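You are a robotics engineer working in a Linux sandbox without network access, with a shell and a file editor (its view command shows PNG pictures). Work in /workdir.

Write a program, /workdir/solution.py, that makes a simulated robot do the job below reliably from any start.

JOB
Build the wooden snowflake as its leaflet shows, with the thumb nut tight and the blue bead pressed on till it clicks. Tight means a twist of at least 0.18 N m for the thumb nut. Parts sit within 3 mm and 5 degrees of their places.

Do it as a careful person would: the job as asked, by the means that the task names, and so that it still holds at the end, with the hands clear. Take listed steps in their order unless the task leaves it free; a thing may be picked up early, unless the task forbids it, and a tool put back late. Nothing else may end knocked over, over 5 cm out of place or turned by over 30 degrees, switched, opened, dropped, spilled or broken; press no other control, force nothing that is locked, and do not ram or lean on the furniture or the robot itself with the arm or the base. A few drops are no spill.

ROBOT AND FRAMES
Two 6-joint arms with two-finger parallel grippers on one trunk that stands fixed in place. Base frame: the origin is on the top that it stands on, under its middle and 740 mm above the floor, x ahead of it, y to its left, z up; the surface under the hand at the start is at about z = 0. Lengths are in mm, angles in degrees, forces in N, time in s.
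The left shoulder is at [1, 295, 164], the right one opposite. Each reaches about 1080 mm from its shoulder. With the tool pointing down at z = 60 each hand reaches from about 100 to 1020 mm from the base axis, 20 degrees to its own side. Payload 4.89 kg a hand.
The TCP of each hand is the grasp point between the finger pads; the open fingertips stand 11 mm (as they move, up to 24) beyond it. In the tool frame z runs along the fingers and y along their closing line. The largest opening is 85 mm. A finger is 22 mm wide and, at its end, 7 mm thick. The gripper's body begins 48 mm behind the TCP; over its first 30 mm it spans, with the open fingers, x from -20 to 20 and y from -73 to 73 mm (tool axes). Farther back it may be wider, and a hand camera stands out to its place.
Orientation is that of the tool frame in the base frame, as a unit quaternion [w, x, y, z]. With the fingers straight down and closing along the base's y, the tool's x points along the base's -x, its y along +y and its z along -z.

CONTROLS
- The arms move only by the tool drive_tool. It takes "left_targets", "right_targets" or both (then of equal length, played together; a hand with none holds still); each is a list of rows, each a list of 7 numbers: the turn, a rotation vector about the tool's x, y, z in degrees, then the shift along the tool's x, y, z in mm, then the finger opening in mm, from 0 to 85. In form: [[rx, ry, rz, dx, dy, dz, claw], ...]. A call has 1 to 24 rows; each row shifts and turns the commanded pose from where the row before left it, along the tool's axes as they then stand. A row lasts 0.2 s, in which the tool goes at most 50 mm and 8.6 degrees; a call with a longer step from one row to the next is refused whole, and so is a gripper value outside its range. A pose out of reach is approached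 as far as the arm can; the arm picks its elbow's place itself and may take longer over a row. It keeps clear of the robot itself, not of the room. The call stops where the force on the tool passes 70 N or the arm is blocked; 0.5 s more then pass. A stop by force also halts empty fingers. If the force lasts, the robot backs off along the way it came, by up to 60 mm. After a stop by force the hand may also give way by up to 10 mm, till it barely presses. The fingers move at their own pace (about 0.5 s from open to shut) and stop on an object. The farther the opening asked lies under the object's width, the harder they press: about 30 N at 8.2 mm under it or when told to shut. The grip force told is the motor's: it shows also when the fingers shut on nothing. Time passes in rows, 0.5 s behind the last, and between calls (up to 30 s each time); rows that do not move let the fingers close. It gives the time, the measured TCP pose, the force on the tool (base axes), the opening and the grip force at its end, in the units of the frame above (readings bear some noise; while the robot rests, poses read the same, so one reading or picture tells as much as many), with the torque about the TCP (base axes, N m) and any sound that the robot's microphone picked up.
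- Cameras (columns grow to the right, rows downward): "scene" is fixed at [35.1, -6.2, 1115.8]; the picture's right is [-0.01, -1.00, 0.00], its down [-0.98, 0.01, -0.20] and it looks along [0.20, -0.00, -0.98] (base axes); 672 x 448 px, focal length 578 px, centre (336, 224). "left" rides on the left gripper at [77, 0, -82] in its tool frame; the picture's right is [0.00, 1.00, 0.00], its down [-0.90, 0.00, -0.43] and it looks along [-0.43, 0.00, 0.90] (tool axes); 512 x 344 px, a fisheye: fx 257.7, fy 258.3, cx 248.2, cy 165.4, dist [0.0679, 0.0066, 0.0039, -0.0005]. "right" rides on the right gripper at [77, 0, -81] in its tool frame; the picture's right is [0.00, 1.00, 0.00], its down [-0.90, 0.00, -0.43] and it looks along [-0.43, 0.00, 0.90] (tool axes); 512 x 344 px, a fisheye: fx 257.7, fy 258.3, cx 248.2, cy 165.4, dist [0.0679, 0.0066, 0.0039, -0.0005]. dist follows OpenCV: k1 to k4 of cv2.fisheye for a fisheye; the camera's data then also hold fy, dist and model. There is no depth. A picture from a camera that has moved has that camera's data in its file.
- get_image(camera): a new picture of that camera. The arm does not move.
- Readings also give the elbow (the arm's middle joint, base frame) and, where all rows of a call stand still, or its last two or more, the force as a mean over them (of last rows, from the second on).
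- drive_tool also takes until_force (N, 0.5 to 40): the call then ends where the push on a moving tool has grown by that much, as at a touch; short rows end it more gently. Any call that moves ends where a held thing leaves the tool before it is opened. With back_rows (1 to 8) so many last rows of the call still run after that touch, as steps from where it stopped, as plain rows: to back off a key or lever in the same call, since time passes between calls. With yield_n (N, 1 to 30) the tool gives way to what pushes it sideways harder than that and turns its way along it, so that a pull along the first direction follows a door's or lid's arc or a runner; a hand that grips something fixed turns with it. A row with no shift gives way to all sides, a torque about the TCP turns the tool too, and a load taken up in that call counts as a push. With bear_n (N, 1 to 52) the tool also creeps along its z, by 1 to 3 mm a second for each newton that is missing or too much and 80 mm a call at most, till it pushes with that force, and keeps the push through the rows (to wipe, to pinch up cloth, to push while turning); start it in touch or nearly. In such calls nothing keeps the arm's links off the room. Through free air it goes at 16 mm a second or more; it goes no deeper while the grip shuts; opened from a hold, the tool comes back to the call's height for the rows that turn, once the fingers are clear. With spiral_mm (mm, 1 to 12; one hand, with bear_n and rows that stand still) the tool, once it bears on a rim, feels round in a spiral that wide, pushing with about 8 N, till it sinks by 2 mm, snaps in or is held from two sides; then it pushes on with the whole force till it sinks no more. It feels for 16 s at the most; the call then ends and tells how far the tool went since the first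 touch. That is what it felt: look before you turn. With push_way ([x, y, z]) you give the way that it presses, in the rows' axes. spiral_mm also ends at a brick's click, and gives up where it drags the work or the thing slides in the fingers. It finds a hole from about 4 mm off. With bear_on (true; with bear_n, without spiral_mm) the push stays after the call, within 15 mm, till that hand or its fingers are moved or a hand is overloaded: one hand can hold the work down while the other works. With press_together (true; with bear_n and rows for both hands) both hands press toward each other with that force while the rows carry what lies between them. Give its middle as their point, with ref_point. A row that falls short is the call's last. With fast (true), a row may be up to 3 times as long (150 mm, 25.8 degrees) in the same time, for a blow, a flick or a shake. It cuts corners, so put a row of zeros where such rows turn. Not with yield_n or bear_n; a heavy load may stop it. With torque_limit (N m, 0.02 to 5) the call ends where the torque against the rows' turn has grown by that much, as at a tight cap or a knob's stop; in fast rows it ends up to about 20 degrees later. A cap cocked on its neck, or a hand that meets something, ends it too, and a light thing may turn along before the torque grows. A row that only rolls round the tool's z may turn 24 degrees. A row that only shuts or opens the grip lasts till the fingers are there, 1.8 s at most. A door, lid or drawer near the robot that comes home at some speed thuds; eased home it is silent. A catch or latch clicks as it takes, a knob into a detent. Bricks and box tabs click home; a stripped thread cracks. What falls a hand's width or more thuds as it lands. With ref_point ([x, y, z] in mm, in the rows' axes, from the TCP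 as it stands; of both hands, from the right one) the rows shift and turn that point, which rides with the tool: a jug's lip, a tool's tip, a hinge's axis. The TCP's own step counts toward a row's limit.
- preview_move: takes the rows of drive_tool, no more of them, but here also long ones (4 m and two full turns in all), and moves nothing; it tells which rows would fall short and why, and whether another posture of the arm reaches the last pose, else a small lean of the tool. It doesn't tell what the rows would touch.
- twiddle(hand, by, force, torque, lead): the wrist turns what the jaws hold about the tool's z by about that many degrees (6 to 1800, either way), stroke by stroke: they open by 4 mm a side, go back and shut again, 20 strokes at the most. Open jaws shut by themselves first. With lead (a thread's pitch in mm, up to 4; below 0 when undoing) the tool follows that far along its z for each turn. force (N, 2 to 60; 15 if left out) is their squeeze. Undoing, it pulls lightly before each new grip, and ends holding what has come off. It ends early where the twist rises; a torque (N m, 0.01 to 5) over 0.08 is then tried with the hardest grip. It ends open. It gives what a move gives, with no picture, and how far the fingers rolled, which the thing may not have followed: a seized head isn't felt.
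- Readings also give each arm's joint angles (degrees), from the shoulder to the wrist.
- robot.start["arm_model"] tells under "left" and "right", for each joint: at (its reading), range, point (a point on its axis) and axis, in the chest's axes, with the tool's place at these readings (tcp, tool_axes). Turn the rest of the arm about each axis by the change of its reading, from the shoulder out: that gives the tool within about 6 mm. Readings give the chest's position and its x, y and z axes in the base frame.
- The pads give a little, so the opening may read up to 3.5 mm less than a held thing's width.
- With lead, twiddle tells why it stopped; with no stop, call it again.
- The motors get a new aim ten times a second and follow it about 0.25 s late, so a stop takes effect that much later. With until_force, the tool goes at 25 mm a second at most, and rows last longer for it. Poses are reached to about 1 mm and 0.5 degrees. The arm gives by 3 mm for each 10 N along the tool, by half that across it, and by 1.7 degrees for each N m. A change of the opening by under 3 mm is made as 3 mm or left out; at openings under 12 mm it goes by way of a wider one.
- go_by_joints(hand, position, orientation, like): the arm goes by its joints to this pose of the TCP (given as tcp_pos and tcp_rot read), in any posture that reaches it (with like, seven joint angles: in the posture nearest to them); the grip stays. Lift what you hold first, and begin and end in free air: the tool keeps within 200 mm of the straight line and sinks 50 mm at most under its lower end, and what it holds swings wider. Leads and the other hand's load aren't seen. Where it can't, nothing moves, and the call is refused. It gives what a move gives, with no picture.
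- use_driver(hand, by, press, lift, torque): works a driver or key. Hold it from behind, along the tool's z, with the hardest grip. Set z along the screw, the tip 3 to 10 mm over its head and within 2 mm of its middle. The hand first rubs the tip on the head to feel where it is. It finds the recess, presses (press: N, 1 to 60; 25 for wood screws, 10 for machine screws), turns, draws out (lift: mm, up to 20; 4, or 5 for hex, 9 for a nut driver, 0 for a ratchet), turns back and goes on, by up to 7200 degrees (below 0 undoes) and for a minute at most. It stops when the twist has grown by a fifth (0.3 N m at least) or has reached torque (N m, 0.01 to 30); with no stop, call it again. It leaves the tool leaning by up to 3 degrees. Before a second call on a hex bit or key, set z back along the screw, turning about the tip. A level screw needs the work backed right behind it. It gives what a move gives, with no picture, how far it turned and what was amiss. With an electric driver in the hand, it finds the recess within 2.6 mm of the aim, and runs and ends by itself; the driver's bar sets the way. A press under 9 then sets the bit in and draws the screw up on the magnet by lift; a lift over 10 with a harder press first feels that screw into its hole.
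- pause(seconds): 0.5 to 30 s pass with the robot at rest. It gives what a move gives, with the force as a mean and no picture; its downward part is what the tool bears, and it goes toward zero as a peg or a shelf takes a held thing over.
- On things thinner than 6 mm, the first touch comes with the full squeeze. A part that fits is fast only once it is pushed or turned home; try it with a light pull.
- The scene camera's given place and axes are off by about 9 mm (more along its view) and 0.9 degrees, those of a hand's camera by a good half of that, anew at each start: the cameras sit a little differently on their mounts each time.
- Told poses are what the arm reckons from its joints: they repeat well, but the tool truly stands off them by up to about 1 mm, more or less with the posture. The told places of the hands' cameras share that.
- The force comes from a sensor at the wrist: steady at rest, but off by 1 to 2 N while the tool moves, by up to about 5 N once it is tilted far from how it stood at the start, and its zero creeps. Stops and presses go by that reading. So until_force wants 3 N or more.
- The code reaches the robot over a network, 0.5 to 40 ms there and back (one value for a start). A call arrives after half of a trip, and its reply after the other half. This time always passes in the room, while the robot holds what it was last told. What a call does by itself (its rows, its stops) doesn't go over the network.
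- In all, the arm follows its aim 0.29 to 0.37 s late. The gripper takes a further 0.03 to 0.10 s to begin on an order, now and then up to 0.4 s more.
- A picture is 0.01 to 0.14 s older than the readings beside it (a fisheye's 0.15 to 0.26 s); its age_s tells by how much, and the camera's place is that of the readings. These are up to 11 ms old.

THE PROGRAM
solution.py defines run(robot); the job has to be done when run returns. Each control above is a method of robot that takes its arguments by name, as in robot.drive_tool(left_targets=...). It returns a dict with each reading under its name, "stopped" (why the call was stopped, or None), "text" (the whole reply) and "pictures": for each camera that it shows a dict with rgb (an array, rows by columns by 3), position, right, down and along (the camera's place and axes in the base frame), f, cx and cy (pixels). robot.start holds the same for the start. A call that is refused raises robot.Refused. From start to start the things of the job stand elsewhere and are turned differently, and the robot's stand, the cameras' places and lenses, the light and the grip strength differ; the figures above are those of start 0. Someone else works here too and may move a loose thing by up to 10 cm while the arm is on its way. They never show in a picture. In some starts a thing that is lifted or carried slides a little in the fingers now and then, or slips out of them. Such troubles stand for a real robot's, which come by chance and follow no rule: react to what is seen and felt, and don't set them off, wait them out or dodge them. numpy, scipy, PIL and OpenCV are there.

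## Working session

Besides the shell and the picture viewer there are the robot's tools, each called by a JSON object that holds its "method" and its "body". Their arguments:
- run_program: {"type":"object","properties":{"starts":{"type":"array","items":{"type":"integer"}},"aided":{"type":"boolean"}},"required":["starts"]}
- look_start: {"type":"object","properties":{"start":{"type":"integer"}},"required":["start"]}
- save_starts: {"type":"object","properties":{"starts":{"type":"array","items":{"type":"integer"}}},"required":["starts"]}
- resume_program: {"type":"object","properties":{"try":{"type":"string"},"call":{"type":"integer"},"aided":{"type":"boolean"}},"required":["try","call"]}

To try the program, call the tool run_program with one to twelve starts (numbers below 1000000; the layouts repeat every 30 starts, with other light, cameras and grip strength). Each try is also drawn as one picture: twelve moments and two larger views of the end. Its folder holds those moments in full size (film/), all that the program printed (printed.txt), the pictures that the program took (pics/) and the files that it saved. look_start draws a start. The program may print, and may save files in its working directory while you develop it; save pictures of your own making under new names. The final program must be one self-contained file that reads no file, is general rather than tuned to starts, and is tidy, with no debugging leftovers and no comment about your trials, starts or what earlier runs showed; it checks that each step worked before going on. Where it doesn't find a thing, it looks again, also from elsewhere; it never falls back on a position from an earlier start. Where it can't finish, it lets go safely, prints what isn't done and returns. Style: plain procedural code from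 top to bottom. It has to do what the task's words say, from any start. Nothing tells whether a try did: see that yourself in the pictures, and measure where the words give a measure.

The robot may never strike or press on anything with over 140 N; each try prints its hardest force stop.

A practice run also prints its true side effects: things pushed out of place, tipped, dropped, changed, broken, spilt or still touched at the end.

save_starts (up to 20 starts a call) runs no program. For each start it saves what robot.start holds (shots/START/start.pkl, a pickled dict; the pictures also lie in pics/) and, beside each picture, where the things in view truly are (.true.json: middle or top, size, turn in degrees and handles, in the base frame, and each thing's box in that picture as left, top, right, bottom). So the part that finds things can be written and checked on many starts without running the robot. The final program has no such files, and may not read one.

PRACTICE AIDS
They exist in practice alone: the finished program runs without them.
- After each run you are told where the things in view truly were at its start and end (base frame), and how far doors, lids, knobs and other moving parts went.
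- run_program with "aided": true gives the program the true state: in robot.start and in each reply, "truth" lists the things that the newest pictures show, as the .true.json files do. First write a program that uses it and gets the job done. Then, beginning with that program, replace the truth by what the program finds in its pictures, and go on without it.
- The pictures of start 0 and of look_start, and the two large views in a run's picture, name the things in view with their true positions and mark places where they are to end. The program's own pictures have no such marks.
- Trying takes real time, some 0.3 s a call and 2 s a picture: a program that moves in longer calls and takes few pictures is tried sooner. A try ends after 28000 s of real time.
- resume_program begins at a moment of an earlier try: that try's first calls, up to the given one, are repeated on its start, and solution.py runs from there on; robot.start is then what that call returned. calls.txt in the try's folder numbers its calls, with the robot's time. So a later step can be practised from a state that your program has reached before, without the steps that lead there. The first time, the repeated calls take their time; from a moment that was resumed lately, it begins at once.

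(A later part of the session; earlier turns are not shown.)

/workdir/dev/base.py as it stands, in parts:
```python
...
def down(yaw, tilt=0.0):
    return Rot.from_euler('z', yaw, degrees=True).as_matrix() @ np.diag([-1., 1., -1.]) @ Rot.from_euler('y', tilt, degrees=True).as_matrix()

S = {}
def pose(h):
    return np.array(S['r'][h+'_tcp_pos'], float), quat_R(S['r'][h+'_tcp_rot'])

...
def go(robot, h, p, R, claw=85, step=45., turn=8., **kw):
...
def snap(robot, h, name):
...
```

{"method": "run_program", "body": {"starts": [0], "aided": true}}

```text
start 0: the program ran to its end; ended at 38 s after 46 calls; force stops 0; side effects: none; picture: runs/004_start0/film.png
truly, at the start (base frame, mm): snowflake hub middle [204.0, 95.0, 25.0], turned 72.0 degrees; long snowflake arm middle [285.0, 280.0, 6.0], turned 3.0 degrees; short snowflake arm middle [126.0, -282.0, 6.0], turned 117.0 degrees; long snowflake arm middle [378.0, 181.0, 6.0], turned 25.0 degrees; short snowflake arm middle [439.0, -131.0, 6.0], turned -92.0 degrees; long snowflake arm middle [306.0, 422.0, 6.0], turned -63.0 degrees; short snowflake arm middle [241.0, -280.0, 6.0], turned -22.0 degrees; long snowflake arm middle [157.0, 316.0, 6.0], turned 109.0 degrees; short snowflake arm middle [339.0, -398.0, 6.0], turned 145.0 degrees; long snowflake arm middle [429.0, 273.0, 6.0], turned -7.0 degrees; short snowflake arm middle [348.0, -84.0, 6.0], turned 153.0 degrees; long snowflake arm middle [432.0, 337.0, 6.0], turned 5.0 degrees; short snowflake arm middle [394.0, 92.0, 6.0], turned 179.0 degrees; long snowflake arm middle [521.0, 399.0, 6.0], turned 1.0 degrees; short snowflake arm middle [312.0, -183.0, 6.0], turned 80.0 degrees; long snowflake arm middle [514.0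, 476.0, 6.0], turned 16.0 degrees
truly, at the end (base frame, mm): snowflake hub middle [204.0, 95.0, 25.0], turned 72.0 degrees; long snowflake arm middle [285.0, 280.0, 6.0], turned 3.0 degrees; short snowflake arm middle [126.0, -282.0, 6.0], turned 117.0 degrees; long snowflake arm middle [378.0, 181.0, 6.0], turned 25.0 degrees; short snowflake arm middle [439.0, -131.0, 6.0], turned -92.0 degrees; long snowflake arm middle [306.0, 422.0, 6.0], turned -63.0 degrees; short snowflake arm middle [241.0, -280.0, 6.0], turned -22.0 degrees; long snowflake arm middle [157.0, 316.0, 6.0], turned 109.0 degrees; short snowflake arm middle [339.0, -398.0, 6.0], turned 145.0 degrees; long snowflake arm middle [429.0, 273.0, 6.0], turned -7.0 degrees; short snowflake arm middle [348.0, -84.0, 6.0], turned 153.0 degrees; long snowflake arm middle [432.0, 337.0, 6.0], turned 5.0 degrees; short snowflake arm middle [394.0, 92.0, 6.0], turned 179.0 degrees; long snowflake arm middle [521.0, 399.0, 6.0], turned 1.0 degrees; short snowflake arm middle [312.0, -183.0, 6.0], turned 80.0 degrees; long snowflake arm middle [514.0, 476.0, 6.0], turned 16.0 degrees
 [-0.4  0.3 -0.9] [-0.02 -0.04  0.11] stop None t 8.6 F [0.1, -0.6, -0.4] w 85.1 0.1 [] 0.95
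snap leaf4 0.56
left go [510   0  90] err [-0.6 -0.4  0. ] [ 0.09 -0.04  0.13] stop None t 10.1 F [0.4, -0.7, -0.2] w 85.1 0.1 [] 0.86
snap leaf5 0.55
left go [230  95 120] err [1.4 0.9 0.4] [-0.46 -0.11  0.  ] stop None t 12.2 F [0.5, -0.1, 0.1] w 85.1 0.0 [] 1.05
snap hub0 0.78
left go [230  95  70] err [-0.2  0.3 -0.3] [0.23 0.11 0.  ] stop None t 13.3 F [0.5, 0.2, -0.1] w 85.1 0.1 [] 0.57
snap hub1 0.59
left go [260  95  70] err [-0.2 -0.3  0.2] [0.11 0.23 0.  ] stop None t 14.2 F [0.0, -0.2, -0.5] w 85.1 0.1 [] 0.46
snap hub2 0.61
left go [300  95  35] err [-0.4  0.4 -0.1] [-0.25 -0.19 -0.07] stop None t 15.5 F [-0.1, 0.8, -0.3] w 85.1 0.0 [] 0.74
snap hub3 0.6
left go [300 280  80] err [ 0.1 -0.3  0.1] [-0.11  0.11  0.11] stop None t 17.2 F [0.3, 0.0, 0.0] w 85.1 0.0 [] 0.88
snap long0 0.66
left go [300 280  30] err [ 0.5 -0.1  0.8] [0.23 0.   0.  ] stop None t 18.3 F [0.0, 0.1, 0.8] w 85.1 0.0 [] 0.59
snap long1 0.57
left go [300 280  30] err [ 0.8  0.5 -0.4] [ 0.16 -0.32 -0.16] stop None t 21.4 F [0.8, 0.1, -0.1] w 85.1 0.1 [] 1.77
snap long2 0.59
left go [400  92  80] err [-1.  -0.8 -0.9] [ 0.4   0.4  -0.08] stop None t 23.1 F [0.6, -0.5, 0.0] w 85.1 0.0 [] 1.01
snap short0 0.68
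left go [400  92  30] err [0.5 0.  1. ] [-0.32 -0.16 -0.08] stop None t 24.2 F [0.4, 0.1, 0.3] w 85.1 0.0 [] 0.62
snap short1 0.56
left go [400  92  30] err [ 1.1  0.1 -0.3] [0.11 0.   0.23] stop None t 27.3 F [0.4, -0.1, -0.4] w 85.1 0.0 [] 1.64
snap short2 0.58
left go [400 300 200] err [-0.4  0.7 -1.1] [-0.23 -0.23 -0.23] stop None t 29.4 F [0.7, 0.2, -0.4] w 85.1 0.1 [] 1.2
right go [ 540 -230  100] err [-0.2  0.4 -0.3] [-0.11  0.11  0.11] stop None t 31.4 F [-0.3, -0.5, -0.3] w 85.1 0.1 [] 1.36
snap cover0 0.62
right go [ 540 -230   50] err [ 0.  -0.5  0.8] [0. 0. 0.] stop None t 32.5 F [-0.4, 0.3, 0.3] w 85.1 0.0 [] 0.6
snap cover1 0.58
right go [ 300 -380   80] err [-0.3  0.6 -1.8] [ 0.11 -0.34  0.  ] stop None t 34.6 F [-1.0, -0.3, -0.3] w 85.1 0.0 [] 1.08
snap nut0 0.72
right go [ 275 -395   35] err [ 9.5  5.8 18.2] [ 0.   -0.11  0.  ] stop None t 35.7 F [-0.1, 0.4, -0.1] w 85.1 0.0 [] 0.63
snap nut1 0.56
right go [ 245 -215   60] err [-0.4 -0.4 -0.3] [-0.34 -0.11  0.  ] stop None t 37.2 F [-0.4, -0.3, -0.8] w 85.1 0.1 [] 0.78
snap bead0 0.56
right go [ 245 -215   35] err [0.7 0.2 0.3] [0.46 0.57 0.  ] stop None t 38.1 F [-0.5, 0.2, 0.0] w 85.1 0.1 [] 0.48
snap bead1 0.53
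```

```bash
cd /workdir; ls runs/004_start0 runs/004_start0/pics | head -60; head -c 3500 runs/004_start0/printed.txt; head -12 runs/004_start0/calls.txt | cut -c1-200; cat > dev/mont.py <<'E'
import sys,pickle,cv2,numpy as np
def load(p):
    if p.endswith('.pkl'): return pickle.load(open(p,'rb'))['rgb'][...,::-1].copy()
    return cv2.imread(p)
out,scale,cols=sys.argv[1],float(sys.argv[2]),int(sys.argv[3])
ims=[]
for a in sys.argv[4:]:
    crop=None
    if ':' in a: a,c=a.split(':'); crop=list(map(int,c.split(',')))
    im=load(a)
    if crop: im=im[crop[1]:crop[3],crop[0]:crop[2]]
    ims.append(cv2.resize(im,None,fx=scale,fy=scale,interpolation=cv2.INTER_CUBIC if scale>1 else cv2.INTER_AREA))
H=max(i.shape[0] for i in ims);W=max(i.shape[1] for i in ims)
ims=[np.pad(i,((0,H-i.shape[0]),(0,W-i.shape[1]),(0,0))) for i in ims]
while len(ims)%cols: ims.append(np.zeros_like(ims[0]))
cv2.imwrite(out,np.vstack([np.hstack(ims[i:i+cols]) for i in range(0,len(ims),cols)]))
E
cd runs/004_start0; python3 ../../dev/mont.py ../../pics/a.png 1.5 2 hub0.pkl hub1.pkl hub2.pkl hub3.pkl
```

```text
runs/004_start0:
bead0.pkl
bead1.pkl
calls.txt
cover0.pkl
cover1.pkl
film
film.png
hub0.pkl
hub1.pkl
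hub2.pkl
hub3.pkl
leaf0.pkl
leaf1.pkl
leaf2.pkl
leaf3.pkl
leaf4.pkl
leaf5.pkl
long0.pkl
long1.pkl
long2.pkl
nut0.pkl
nut1.pkl
pics
printed.txt
short0.pkl
short1.pkl
short2.pkl
solution.py

runs/004_start0/pics:
000_left.json
000_left.png
000_right.json
000_right.png
000_scene.json
000_scene.png
003_left.json
003_left.png
005_left.json
005_left.png
008_left.json
008_left.png
010_left.json
010_left.png
012_left.json
012_left.png
014_left.json
014_left.png
017_left.json
017_left.png
019_left.json
019_left.png
021_left.json
021_left.png
023_left.json
023_left.png
025_left.json
025_left.png
028_left.json
dict_keys(['stopped', 'text', 't', 'left_tcp_pos', 'left_tcp_rot', 'left_ft_force', 'left_moment', 'left_gripper_width', 'left_gripper_force', 'left_joint angles', 'left_elbow', 'right_tcp_pos', 'right_tcp_rot', 'right_ft_force', 'right_moment', 'right_gripper_width', 'right_gripper_force', 'right_joint angles', 'right_elbow', 'chest position', 'chest axes', 'truth', 'pictures', 'arm_model'])
left go [450  34 250] err [-0.4  0.   0.3] [-0.11 -0.23  0.11] stop None t 1.5 F [-0.3, 0.1, 0.0] w 85.1 0.1 [] 0.8
t: 1.5
left_tcp_pos: [449.6, 34.0, 250.3]
left_tcp_rot: [0.002, -0.001, 1.0, -0.001]
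left_ft_force: [-0.3, 0.1, 0.0]
left_moment: [0.0, -0.05, -0.03]
left_gripper_width: 85.1
left_gripper_force: 0.1
left_joint angles: [30.6, 6.8, 0.0, 97.0, 104.1, 90.0, 30.7]
left_elbow: [100.0, 388.1, 585.8]
right_tcp_pos: [333.9, -337.5, 257.5]
right_tcp_rot: [0.0, 0.0, 1.0, 0.0]
right_ft_force: [0.0, -0.1, 0.0]
right_moment: [0.02, 0.0, 0.0]
right_gripper_width: 85.1
right_gripper_force: 0.0
right_joint angles: [-11.2, -34.2, 0.0, 126.5, 92.4, 90.0, -11.2]
right_elbow: [-173.0, -366.9, 515.1]
left joints allow a turn about the tool's z of: [200.0, -140.0]
chest position: [-0.1, 0.0, 163.9]
chest axes: [[1.0, 0.0, 0.0], [0.0, 1.0, 0.0], [0.0, 0.0, 1.0]] dict_keys(['stopped', 'text', 't', 'left_tcp_pos', 'left_tcp_rot', 'left_ft_force', 'left_moment', 'left_gripper_width', 'left_gripper_force', 'left_joint angles', 'left_elbow', 'right_tcp_pos', 'right_tcp_rot', 'right_ft_force', 'right_moment', 'right_gripper_width', 'right_gripper_force', 'right_joint angles', 'right_elbow', "left joints allow a turn about the tool's z of", 'chest position', 'chest axes', 'truth', 'pictures'])
left go [470   0 200] err [ 0.1 -0.8  0.2] [0.34 0.41 0.04] stop None t 2.6 F [0.3, -0.8, -0.2] w 85.1 0.0 [] 0.57
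snap leaf0 0.66
taken dict_keys(['stopped', 'text', 'taken', 'truth', 'pictures']) {'position': array([374.9,  -0.7, 259.8]), 'right': array([0.0012, 1.    , 0.008 ]), 'down': array([ 0.7656, -0.0062,  0.6433]), 'along': array([ 0.6434,  0.0053, -0.7656]), 'f': 257.7, 'cx': 248.2, 'cy': 165.4, 'fy': 258.3, 'dist': array([ 0.0679,  0.0066,  0.0039, -0.0005]), 'model': 'fisheye', 'age_s': 0.253}
left go [540 200 170] err [ 0.8  0.1 -0.7] [-0.5  -0.15 -0.44] stop None t 4.3 F [0.1, -0.7, -0.6] w 85.1 0.1 [] 0.88
snap leaf1 0.55
left go [540 100 170] err [ 0.  -0.5 -0.9] [ 0.41 -0.04  0.31] stop None t 5.6 F [-0.1, -0.6, -0.6] w 85.1 0.1 [] 0.71
snap leaf2 0.64
left go [540   0 170] err [0.1 0.1 0.7] [ 0.04  0.08 -0.23] stop None t 6.9 F [0.6, -0.7, -0.4] w 85.1 0.1 [] 0.74
snap leaf3 0.55
left go [510 160  90] err [-0.4  0.3 -0.9] [-0.02 -0.04  0.11] stop None t 8.6 F [0.1, -0.6, -0.4] w 85.1 0.1 [] 0.95
snap leaf4 0.56
left go [510   0  90] err [-0.6 -0.4  0. ] [ 0.09 -0.04  0.13] stop None t 10.1 F [0.4, -0.7, -0.2] w 85.1 0.1 [] 0.86
snap leaf5 0.55
left go [230  95 120] err [1.4 0.9 0.4] [-0.46 -0.11  0.  ] stop None t 12.2 F [0.5, -0.1, 0.1] w 85.1 0.0 [] 1.05
snap hub0 0.78
left go [230  95  70] err [-0.2  0.3 -0.3] [0.23 0.11 0.  ] stop None t 13.3 F [0.5, 0.2, -0.1] w 85.1 0.1 [] 0.57
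snap hub1 0.59
left go [260  95  70] err [-0.2 -0.3  0.2] [0.11 0.23 0.  ] stop None t 14.2 F [0.0, -0.2, -0.5] w 85.1 0.1 [] 0.46
snap hub2 0.61
left go [300  95  35] err [-0.4  0.4 -0.1] [-0.25 -0.19 -0.07] stop None t 15.5 F [-0.1, 0.8, -0.3] w 85.1 0.0 [] 0.74
snap hub3 0.6
left go [300 280  80] err [ 0.1 -0.3  0.1] [-0.11  0.11  0.11] stop None t 17.2 F [0.3, 0.0, 0.0] w 81 1.5 s drive_tool
2 2.6 s drive_tool
3 2.6 s get_image
4 4.3 s drive_tool
5 4.3 s get_image
6 5.6 s drive_tool
7 5.6 s get_image
8 6.9 s drive_tool
9 6.9 s get_image
10 8.6 s drive_tool
11 8.6 s get_image
12 10.1 s drive_tool
```

View /workdir/pics/a.png

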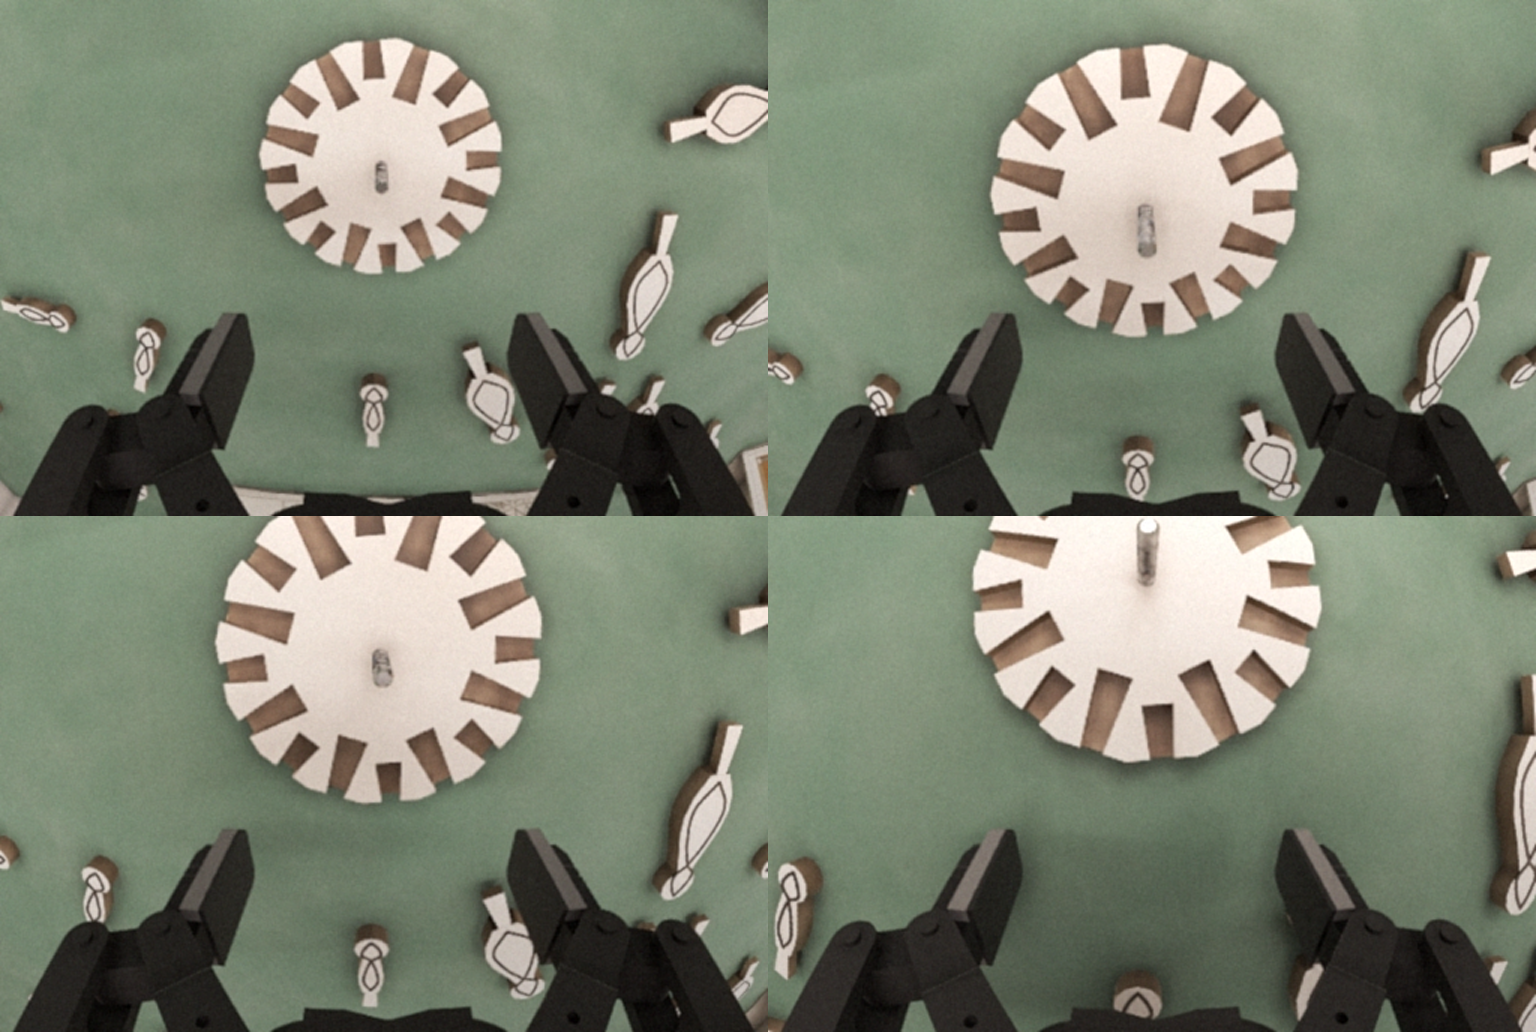

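```bash
cd /workdir/runs/004_start0; python3 ../../dev/mont.py ../../pics/a.png 2 3 long0.pkl:130,20,380,290 long1.pkl:130,20,380,290 long2.pkl:130,20,380,290 short0.pkl:130,60,380,330 short1.pkl:130,60,380,330 short2.pkl:130,60,380,330; python3 ../../dev/mont.py ../../pics/b.png 2 3 cover0.pkl:130,40,380,290 cover1.pkl:130,40,380,290 nut0.pkl:130,40,380,290 nut1.pkl:130,60,380,310 bead0.pkl:130,60,380,310 bead1.pkl:130,60,380,310; python3 - <<'E'
import pickle,cv2,numpy as np
ims=[cv2.resize(cv2.rotate(pickle.load(open(n+'.pkl','rb'))['rgb'][...,::-1],cv2.ROTATE_180),None,fx=1.5,fy=1.5,interpolation=cv2.INTER_CUBIC) for n in ('leaf1','leaf3','leaf4','leaf5')]
cv2.imwrite('../../pics/c.png',np.vstack([np.hstack(ims[:2]),np.hstack(ims[2:])]))
E
```

```text
(no output)
```

View /workdir/pics/a.png

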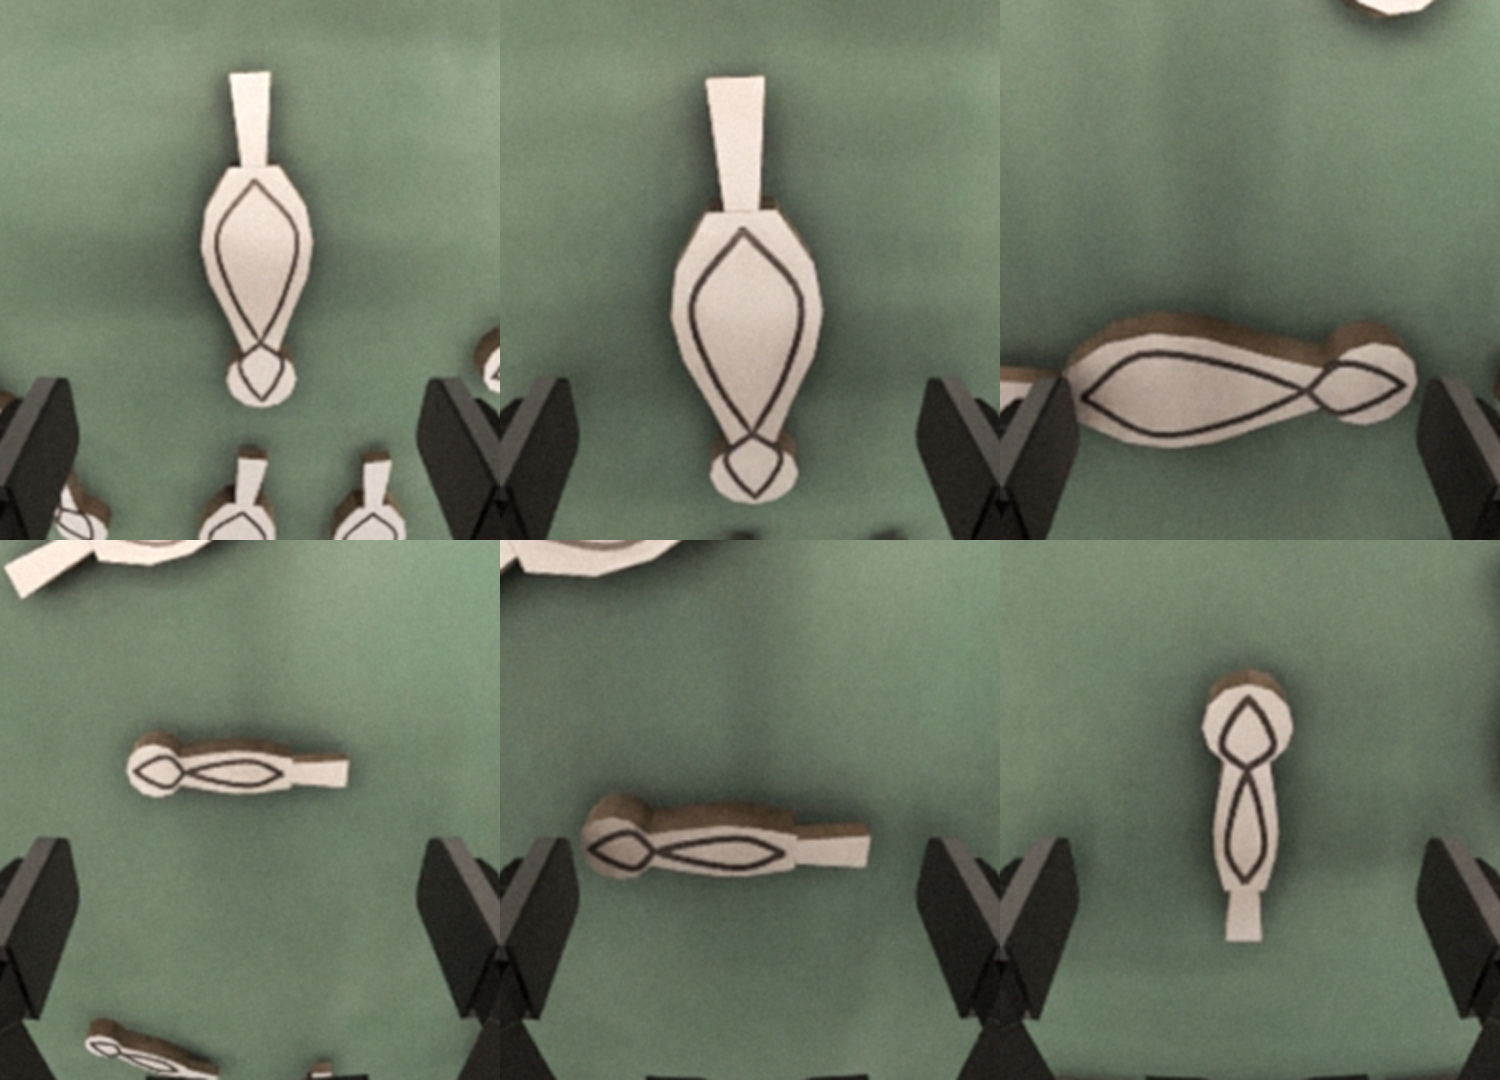

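View /workdir/pics/b.png

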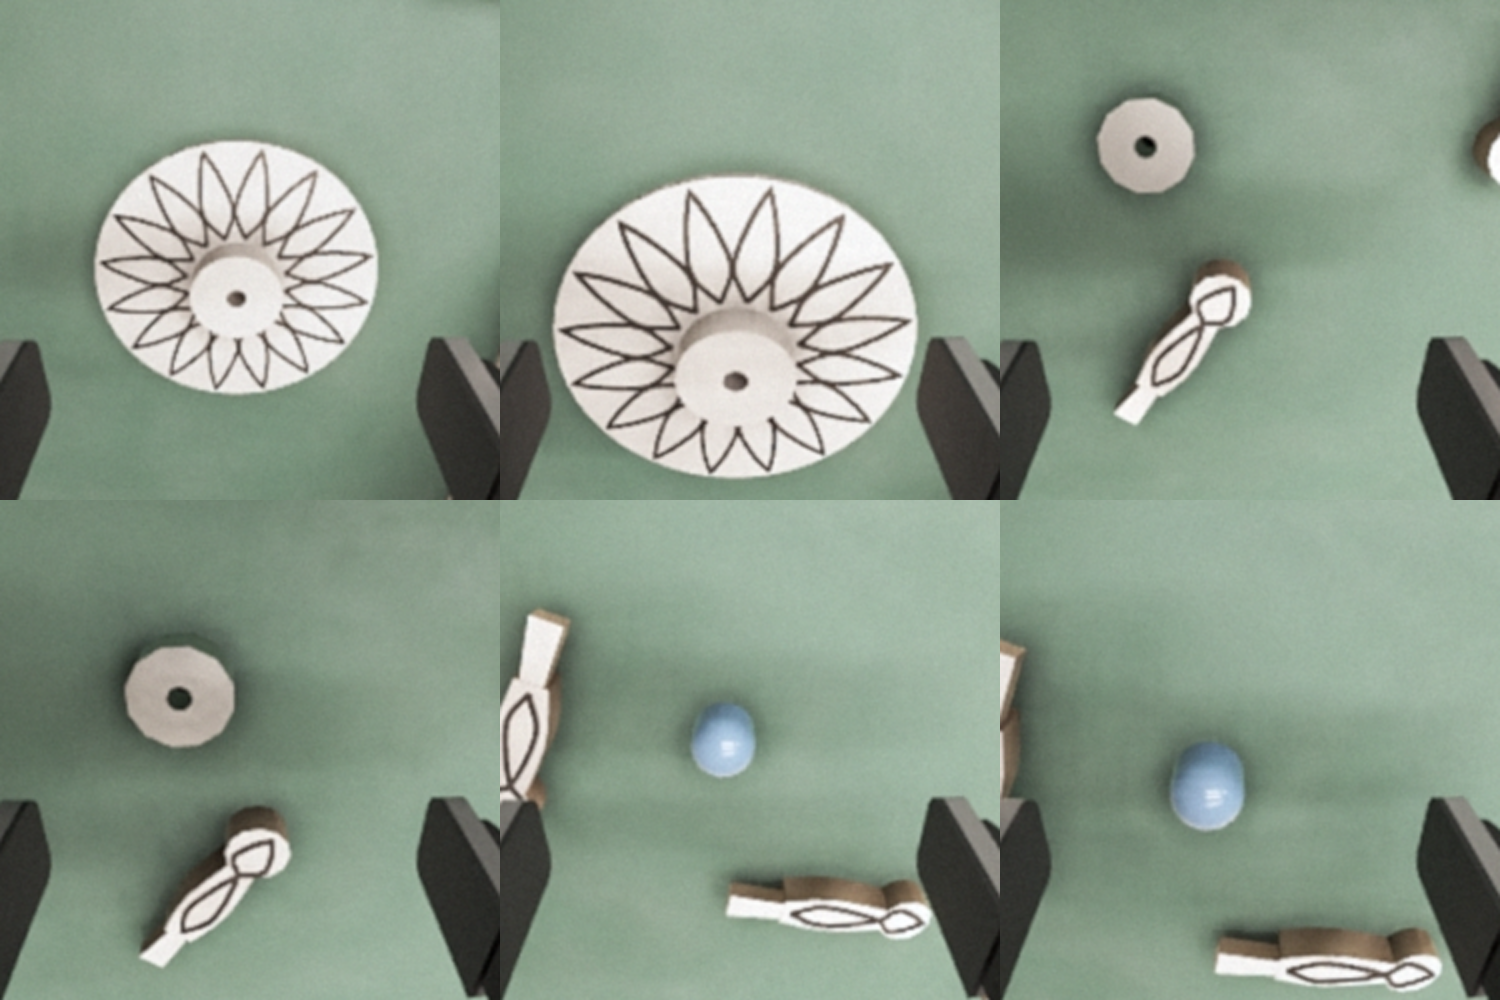

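View /workdir/pics/c.png

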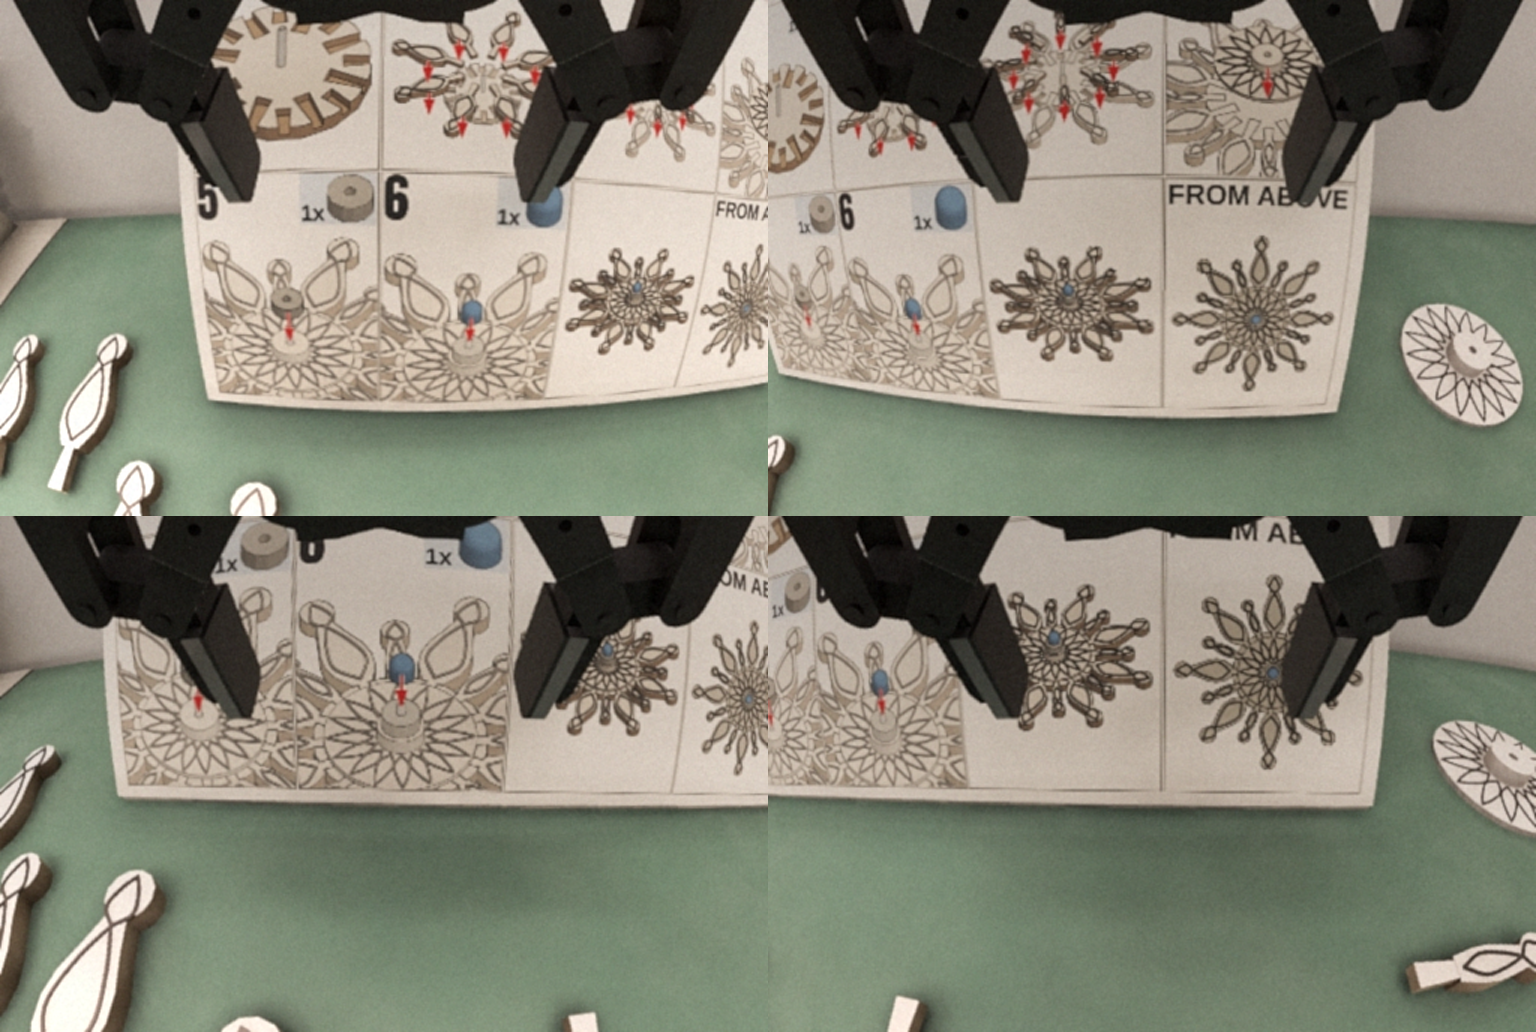

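```bash
cd /workdir; cat >> dev/base.py <<'E'

def pause(robot, s=0.5):
    S['r'] = robot.pause(seconds=s)
    return S['r']
def show(h, tag=''):
    r=S['r']; print(tag, r['t'], r[h+'_tcp_pos'], r[h+'_tcp_rot'], 'F', r[h+'_ft_force'], 'M', r[h+'_moment'], 'w', r[h+'_gripper_width'], r[h+'_gripper_force'], r['stopped'], [l for l in r['text'].split('\n') if not l.startswith(('left_','right_','chest','t:','left j','right j'))])
def drive(robot, h, rows, tag='', **kw):
    S['r'] = robot.drive_tool(**{h+'_targets': [[float(v) for v in r] for r in rows]}, **kw); show(h, tag); return S['r']
E
cat > dev/e2.py <<'E'
def run(robot):
    S['r'] = robot.start
    h='left'
    go(robot, h, [300, 95, 100], down(0)); pause(robot); show(h); pause(robot); show(h); pause(robot,2); show(h)
    for i in range(3): drive(robot,h,[[0,0,0,0,0,0,85]],'zero')
    for i in range(4): go(robot, h, [300, 95, 100], down(0))
    for i in range(6): drive(robot,h,[[0,0,0,0,0.2,0,85]],'y.2')
    for i in range(4): drive(robot,h,[[0,0,0,0,-1,0,85]],'y-1')
    for i in range(4): drive(robot,h,[[0,0,0,0,0,3,85]],'z3')
    for i in range(4): drive(robot,h,[[0,0,0,0,0,-1,85]]*10,'z-10')
    for i in range(4): drive(robot,h,[[0,0,0,0,0,10,85]],'z10')
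    for i in range(3): drive(robot,h,[[0,0,0,0,0,-10,85]],'z-10 until',until_force=5)
    for i in range(3): drive(robot,h,[[0,0,0.3,0,0,0,85]],'rz.3')
    k=0
    for yaw in (0,-60,-120,-175,60,120):
        c=np.array([np.cos(np.radians(yaw)),np.sin(np.radians(yaw)),0])
        for d,z,t in ((30,70,0),(10,130,0)):
            go(robot,h,np.array([204,95,z])+d*c,down(yaw,t)); pause(robot); snap(robot,h,f'h{k}'); k+=1
        if yaw==-175: go(robot,h,[230,95,130],down(-60))
    go(robot,h,[260,95,130],down(0))
    go(robot,h,[280,95,70],down(0,-25)); pause(robot); snap(robot,h,f'h{k}'); k+=1
    go(robot,h,[180,95,80],down(0,-25)); pause(robot); snap(robot,h,f'h{k}'); k+=1
    go(robot,h,[260,95,100],down(0))
    go(robot,h,[260,170,40],down(0)); pause(robot); snap(robot,h,f'h{k}'); k+=1
    go(robot,h,[260,170,90],down(0))
    go(robot,h,[260,20,90],down(0))
    go(robot,h,[260,20,40],down(0)); pause(robot); snap(robot,h,f'h{k}'); k+=1
    go(robot,h,[260,20,90],down(0))
    k=0
    for P,n in (([285,280],'l'),([394,92],'s')):
      go(robot,h,[*P,90],down(0)); k=0
      for yaw in (0,-90,-175,90):
        c=np.array([np.cos(np.radians(yaw)),np.sin(np.radians(yaw)),0])
        if yaw==90: go(robot,h,[*P,60],down(-40))
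        for d,z,t in ((30,35,0),(-15,35,0)):
            go(robot,h,np.array([*P,z])+d*c,down(yaw,t)); pause(robot); snap(robot,h,f'{n}{k}'); k+=1
    go(robot,h,[394,92,100],down(0))
    for w in (85,60,40,25,15,0):
        drive(robot,h,[[0,0,0,0,0,0,w]]*4,'w'); pause(robot); snap(robot,h,f'w{w}')
    go(robot,h,[400,300,200],down(0))
    h='right'
    for P,n,z0 in (([545,-225],'c',50),([245,-215],'b',45)):
      go(robot,h,[*P,90],down(0)); k=0
      for yaw in (0,90,175,-90):
        c=np.array([np.cos(np.radians(yaw)),np.sin(np.radians(yaw)),0])
        if yaw==-90: go(robot,h,[*P,60],down(40))
        for d,z,t in ((30,z0,0),(-25,z0,0)):
            if n=='c' and yaw==-90: continue
            go(robot,h,np.array([*P,z])+d*c,down(yaw,t)); pause(robot); snap(robot,h,f'{n}{k}'); k+=1
    go(robot,h,[300,-380,100],down(0))
    k=0
    for p,yaw in (([310,-410,50],0),([290,-370,50],60),([290,-370,50],120),([310,-410,50],175)):
        go(robot,h,p,down(yaw)); pause(robot); snap(robot,h,f'n{k}'); k+=1
    go(robot,h,[300,-380,100],down(0))
    for yaw in (0,90,170,-90):
        p0,R0=pose(h)
        rv=Rot.from_matrix(R0.T@down(yaw)).as_rotvec()
        r=robot.preview_move(right_targets=[[*map(float,np.degrees(rv)),0,0,0,85],[0,0,0,*map(float,down(yaw).T@(np.array([262,-410,15])-p0)),85]])
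        print(yaw, {k:v for k,v in r.items() if k not in('truth',)})
E
cat dev/base.py dev/e2.py > solution.py
```

```text
(no output)
```

{"method": "run_program", "body": {"starts": [0]}}

```text
start 0: the program ran to its end; ended at 253 s after 229 calls; force stops 0; side effects: none; picture: runs/005_start0/film.png
truly, at the start (base frame, mm): snowflake hub middle [204.0, 95.0, 25.0], turned 72.0 degrees; long snowflake arm middle [285.0, 280.0, 6.0], turned 3.0 degrees; short snowflake arm middle [126.0, -282.0, 6.0], turned 117.0 degrees; long snowflake arm middle [378.0, 181.0, 6.0], turned 25.0 degrees; short snowflake arm middle [439.0, -131.0, 6.0], turned -92.0 degrees; long snowflake arm middle [306.0, 422.0, 6.0], turned -63.0 degrees; short snowflake arm middle [241.0, -280.0, 6.0], turned -22.0 degrees; long snowflake arm middle [157.0, 316.0, 6.0], turned 109.0 degrees; short snowflake arm middle [339.0, -398.0, 6.0], turned 145.0 degrees; long snowflake arm middle [429.0, 273.0, 6.0], turned -7.0 degrees; short snowflake arm middle [348.0, -84.0, 6.0], turned 153.0 degrees; long snowflake arm middle [432.0, 337.0, 6.0], turned 5.0 degrees; short snowflake arm middle [394.0, 92.0, 6.0], turned 179.0 degrees; long snowflake arm middle [521.0, 399.0, 6.0], turned 1.0 degrees; short snowflake arm middle [312.0, -183.0, 6.0], turned 80.0 degrees; long snowflake arm middle [514.0, 476.0, 6.0], turned 16.0 degrees
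truly, at the end (base frame, mm): snowflake hub middle [204.0, 95.0, 25.0], turned 72.0 degrees; long snowflake arm middle [285.0, 280.0, 6.0], turned 3.0 degrees; short snowflake arm middle [126.0, -282.0, 6.0], turned 117.0 degrees; long snowflake arm middle [378.0, 181.0, 6.0], turned 25.0 degrees; short snowflake arm middle [439.0, -131.0, 6.0], turned -92.0 degrees; long snowflake arm middle [306.0, 422.0, 6.0], turned -63.0 degrees; short snowflake arm middle [241.0, -280.0, 6.0], turned -22.0 degrees; long snowflake arm middle [157.0, 316.0, 6.0], turned 109.0 degrees; short snowflake arm middle [339.0, -398.0, 6.0], turned 145.0 degrees; long snowflake arm middle [429.0, 273.0, 6.0], turned -7.0 degrees; short snowflake arm middle [348.0, -84.0, 6.0], turned 153.0 degrees; long snowflake arm middle [432.0, 337.0, 6.0], turned 5.0 degrees; short snowflake arm middle [394.0, 92.0, 6.0], turned 179.0 degrees; long snowflake arm middle [521.0, 399.0, 6.0], turned 1.0 degrees; short snowflake arm middle [312.0, -183.0, 6.0], turned 80.0 degrees; long snowflake arm middle [514.0, 476.0, 6.0], turned 16.0 degrees
] 1.85
snap b6 0.61
right go [ 245. -190.   45.] err [ 0.   0.4 -0.4] [-0.24  0.08 -0.32] stop None t 232.6 F [-0.9, -0.4, -0.7] w 85.1 0.0 [] 0.53
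snap b7 0.54
right go [ 300 -380  100] err [ 0.6  0.  -0.1] [0.23 0.   0.23] stop None t 236.7 F [-0.1, 0.0, -0.2] w 85.1 0.0 [] 1.47
right go [ 310 -410   50] err [0.  0.2 0.7] [-0.23  0.11  0.11] stop None t 237.8 F [-0.9, -0.1, -0.4] w 85.1 0.0 [] 0.52
snap n0 0.55
right go [ 290 -370   50] err [ 0.1 -0.1  0.3] [ 0.11 -0.2   0.1 ] stop None t 241.2 F [-0.2, -0.1, 0.4] w 85.1 0.1 [] 1.11
snap n1 0.53
right go [ 290 -370   50] err [ 0.  -0.1 -0.1] [-0.1   0.06 -0.26] stop None t 244.5 F [-0.5, -1.4, -0.3] w 85.1 0.1 [] 1.19
snap n2 0.54
right go [ 310 -410   50] err [-7.6 20.3  0.4] [ -0.58  -0.09 -25.27] stop None t 247.2 F [-0.5, -0.4, -0.6] w 85.1 0.1 [] 0.9
snap n3 0.56
right go [ 300 -380  100] err [-0.4 -0.6 -0.5] [-0.11  0.23 -0.11] stop None t 252.7 F [-0.4, -0.4, -0.9] w 85.1 0.0 [] 2.28
0 {'stopped': None, 'text': "right hand would fall short: row 2 (row 2: the arm would meet the robot's body; short by 47.0 mm and 0.0 degrees; another posture of the arm reaches the last pose)", 'right hand would fall short': "row 2 (row 2: the arm would meet the robot's body; short by 47.0 mm and 0.0 degrees; another posture of the arm reaches the last pose)", 'pictures': {}}
90 {'stopped': None, 'text': "right hand would fall short: row 2 (row 2: the arm would meet the robot's body; short by 47.0 mm and 0.0 degrees; another posture of the arm reaches the last pose)", 'right hand would fall short': "row 2 (row 2: the arm would meet the robot's body; short by 47.0 mm and 0.0 degrees; another posture of the arm reaches the last pose)", 'pictures': {}}
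170 {'stopped': None, 'text': 'right hand would fall short: row 1, 2 (row 1: joint 6 at its end (1 is at the shoulder); short by 3.0 mm and 18.0 degrees; another posture of the arm reaches the last pose)', 'right hand would fall short': 'row 1, 2 (row 1: joint 6 at its end (1 is at the shoulder); short by 3.0 mm and 18.0 degrees; another posture of the arm reaches the last pose)', 'pictures': {}}
-90 {'stopped': None, 'text': "right hand would fall short: row 2 (row 2: the arm would meet the robot's body; short by 47.0 mm and 0.0 degrees; another posture of the arm reaches the last pose)", 'right hand would fall short': "row 2 (row 2: the arm would meet the robot's body; short by 47.0 mm and 0.0 degrees; another posture of the arm reaches the last pose)", 'pictures': {}}
```

```bash
cd /workdir; d=$(ls -d runs/* | tail -1); echo $d; head -38 $d/printed.txt | cut -c1-150; grep -E "^w " $d/printed.txt | cut -c1-150
```

```text
runs/005_start0
left go [300  95 100] err [-0.5  0.4  0.1] [-0.11 -0.23  0.11] stop None t 2.3 F [0.4, -0.4, 0.0] w 85.1 0.1 [] 1.14
 3.3 [299.8, 95.2, 100.3] [0.001, -0.001, 1.0, -0.001] F [0.9, -0.5, 0.0] M [0.05, 0.13, 0.01] w 85.1 0.0 None []
 4.3 [299.8, 95.2, 100.3] [0.001, -0.001, 1.0, -0.001] F [0.6, -0.4, -0.2] M [0.05, 0.09, 0.0] w 85.1 0.0 None []
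 6.9 [299.8, 95.2, 100.3] [0.001, -0.001, 1.0, -0.001] F [0.8, -0.5, 0.0] M [0.06, 0.11, 0.01] w 85.1 0.1 None []
zero 7.7 [299.8, 95.2, 100.3] [0.001, -0.001, 1.0, -0.001] F [0.6, 0.0, 0.0] M [-0.02, 0.08, 0.0] w 85.1 0.1 None []
zero 8.6 [299.8, 95.2, 100.3] [0.001, -0.001, 1.0, -0.001] F [0.5, -0.4, 0.2] M [0.04, 0.08, 0.01] w 85.1 0.1 None []
zero 9.5 [299.8, 95.2, 100.3] [0.001, -0.001, 1.0, -0.001] F [0.3, -0.1, 0.2] M [0.0, 0.04, 0.0] w 85.1 0.0 None []
left go [300  95 100] err [-0.2  0.2  0.3] [-0.11 -0.11  0.11] stop None t 10.4 F [0.8, -0.1, -0.1] w 85.1 0.1 [] 0.43
left go [300  95 100] err [-0.2  0.2 -0.7] [ 0.23  0.34 -0.46] stop None t 11.2 F [0.5, 0.0, -0.1] w 85.1 0.1 [] 0.46
left go [300  95 100] err [ 0.9 -0.7  0.4] [-0.23 -0.23  0.23] stop None t 12.1 F [0.1, -0.5, 0.3] w 85.1 0.0 [] 0.47
left go [300  95 100] err [-0.2  0.1  0.4] [ 0.34 -0.23  0.23] stop None t 13.0 F [0.4, -0.2, -0.2] w 85.1 0.0 [] 0.59
y.2 13.9 [299.7, 95.1, 100.4] [0.002, -0.002, 1.0, 0.003] F [0.1, -0.4, -0.3] M [0.05, 0.02, 0.0] w 85.1 0.1 None []
y.2 14.7 [299.7, 95.1, 100.4] [0.002, -0.002, 1.0, 0.003] F [-0.3, -0.4, 0.0] M [0.05, -0.02, 0.01] w 85.1 0.1 None []
y.2 15.6 [299.7, 95.1, 100.4] [0.002, -0.002, 1.0, 0.003] F [0.2, -0.7, -0.3] M [0.1, 0.03, 0.02] w 85.1 0.0 None []
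y.2 16.5 [299.9, 96.2, 99.2] [0.002, -0.002, 1.0, 0.003] F [0.1, 0.4, -0.2] M [-0.05, 0.02, 0.02] w 85.1 0.1 None []
y.2 17.4 [299.9, 96.2, 99.3] [0.002, -0.002, 1.0, 0.003] F [0.4, 0.0, -0.2] M [0.01, 0.06, 0.01] w 85.1 0.0 None []
y.2 18.2 [299.8, 96.2, 99.3] [0.002, -0.002, 1.0, 0.003] F [0.2, 0.1, -0.1] M [-0.02, 0.03, 0.02] w 85.1 0.0 None []
y-1 19.1 [299.8, 95.1, 100.5] [0.002, -0.002, 1.0, 0.003] F [0.1, -0.3, -0.7] M [0.05, -0.01, 0.01] w 85.1 0.0 None []
y-1 20.0 [299.6, 94.0, 100.3] [0.002, -0.002, 1.0, 0.003] F [0.3, -0.2, -0.4] M [0.03, 0.04, 0.0] w 85.1 0.1 None []
y-1 20.9 [299.8, 93.1, 100.2] [0.002, -0.002, 1.0, 0.003] F [0.3, 0.1, -0.4] M [-0.03, 0.04, 0.0] w 85.1 0.1 None []
y-1 21.7 [299.9, 91.9, 100.4] [0.002, -0.002, 1.0, 0.003] F [0.6, 0.6, -0.3] M [-0.1, 0.1, 0.0] w 85.1 0.1 None []
z3 22.6 [299.8, 91.9, 97.0] [0.002, -0.002, 1.0, 0.003] F [0.2, -0.3, -0.1] M [0.04, 0.03, 0.01] w 85.1 0.0 None []
z3 23.5 [299.9, 91.9, 93.8] [0.002, -0.002, 1.0, 0.003] F [0.5, -0.5, -0.3] M [0.06, 0.07, 0.01] w 85.1 0.1 None []
z3 24.4 [299.9, 92.8, 90.7] [0.002, -0.002, 1.0, 0.003] F [-0.4, -0.4, 0.3] M [0.05, -0.08, 0.02] w 85.1 0.1 None []
z3 25.2 [299.8, 92.5, 87.6] [0.002, -0.002, 1.0, 0.003] F [-0.3, 0.0, 0.3] M [0.0, -0.05, 0.01] w 85.1 0.1 None []
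z-10 27.9 [299.9, 92.6, 98.0] [0.002, -0.002, 1.0, 0.003] F [0.0, -0.2, -0.5] M [0.03, -0.01, -0.02] w 85.1 0.0 None []
z-10 30.6 [299.7, 92.7, 107.1] [0.002, -0.002, 1.0, 0.003] F [0.4, -0.2, 0.1] M [0.02, 0.06, -0.01] w 85.1 0.0 None []
z-10 33.3 [299.4, 91.7, 117.3] [0.002, -0.002, 1.0, 0.003] F [0.5, -0.2, -0.7] M [0.02, 0.06, -0.02] w 85.1 0.1 None []
z-10 35.9 [299.1, 91.8, 127.8] [0.002, -0.002, 1.0, 0.003] F [0.0, 0.5, -0.2] M [-0.07, 0.0, -0.01] w 85.1 0.1 None []
z10 36.8 [299.3, 91.8, 117.6] [0.002, -0.002, 1.0, 0.003] F [0.7, -0.2, -0.3] M [0.01, 0.1, 0.01] w 85.1 0.0 None []
z10 37.7 [299.4, 92.0, 108.1] [0.002, -0.002, 1.0, 0.003] F [0.7, 0.2, 0.2] M [-0.03, 0.11, 0.02] w 85.1 0.1 None []
z10 38.6 [299.3, 91.9, 98.1] [0.002, -0.002, 1.0, 0.003] F [0.2, 0.2, 0.1] M [-0.03, 0.02, 0.02] w 85.1 0.0 None []
z10 39.4 [299.3, 92.1, 88.0] [0.002, -0.002, 1.0, 0.003] F [1.0, 0.0, 0.1] M [0.01, 0.13, 0.01] w 85.1 0.0 None []
z-10 until 40.5 [299.5, 91.8, 97.9] [-0.002, -0.002, 1.0, 0.002] F [0.5, -0.7, -0.5] M [0.09, 0.04, -0.01] w 85.1 0.0 None []
z-10 until 41.6 [299.2, 92.7, 107.7] [-0.003, -0.002, 1.0, 0.002] F [0.5, -0.3, -0.2] M [0.04, 0.07, 0.0] w 85.1 0.1 None []
z-10 until 42.7 [300.1, 92.4, 117.7] [-0.002, -0.002, 1.0, 0.002] F [0.6, -0.2, -0.4] M [0.02, 0.07, -0.01] w 85.1 0.2 None []
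rz.3 43.5 [300.1, 92.4, 117.7] [-0.002, 0.003, 1.0, 0.002] F [0.2, 0.3, -0.1] M [-0.05, 0.03, -0.02] w 85.1 0.1 None []
rz.3 44.4 [300.1, 92.4, 117.7] [-0.002, 0.003, 1.0, 0.002] F [0.5, 0.2, 0.0] M [-0.04, 0.06, -0.02] w 85.1 0.0 None []
w 164.6 [393.2, 91.8, 100.1] [0.002, 0.002, 1.0, -0.002] F [0.1, -0.3, -0.8] M [0.03, 0.01, -0.03] w 85.1 0.1 None []
w 167.3 [393.2, 91.8, 100.0] [0.002, 0.002, 1.0, -0.002] F [0.3, 0.0, -0.7] M [-0.01, 0.02, -0.01] w 60.4 0.2 None []
w 170.1 [393.3, 91.8, 100.0] [0.002, 0.002, 1.0, -0.002] F [0.1, -0.2, -0.8] M [0.01, 0.0, -0.01] w 40.3 0.1 None []
w 172.8 [393.3, 91.8, 100.0] [0.002, 0.002, 1.0, -0.002] F [0.3, -0.3, -0.5] M [0.04, 0.03, -0.03] w 25.1 0.0 None []
w 175.5 [393.3, 91.8, 100.0] [0.002, 0.002, 1.0, -0.002] F [0.5, -0.1, -0.7] M [-0.01, 0.06, -0.03] w 15.2 0.0 None []
w 178.2 [393.2, 91.8, 99.9] [0.002, 0.002, 1.0, -0.002] F [0.1, -0.2, -0.9] M [0.01, 0.0, -0.03] w 0.0 21.4 None []
```

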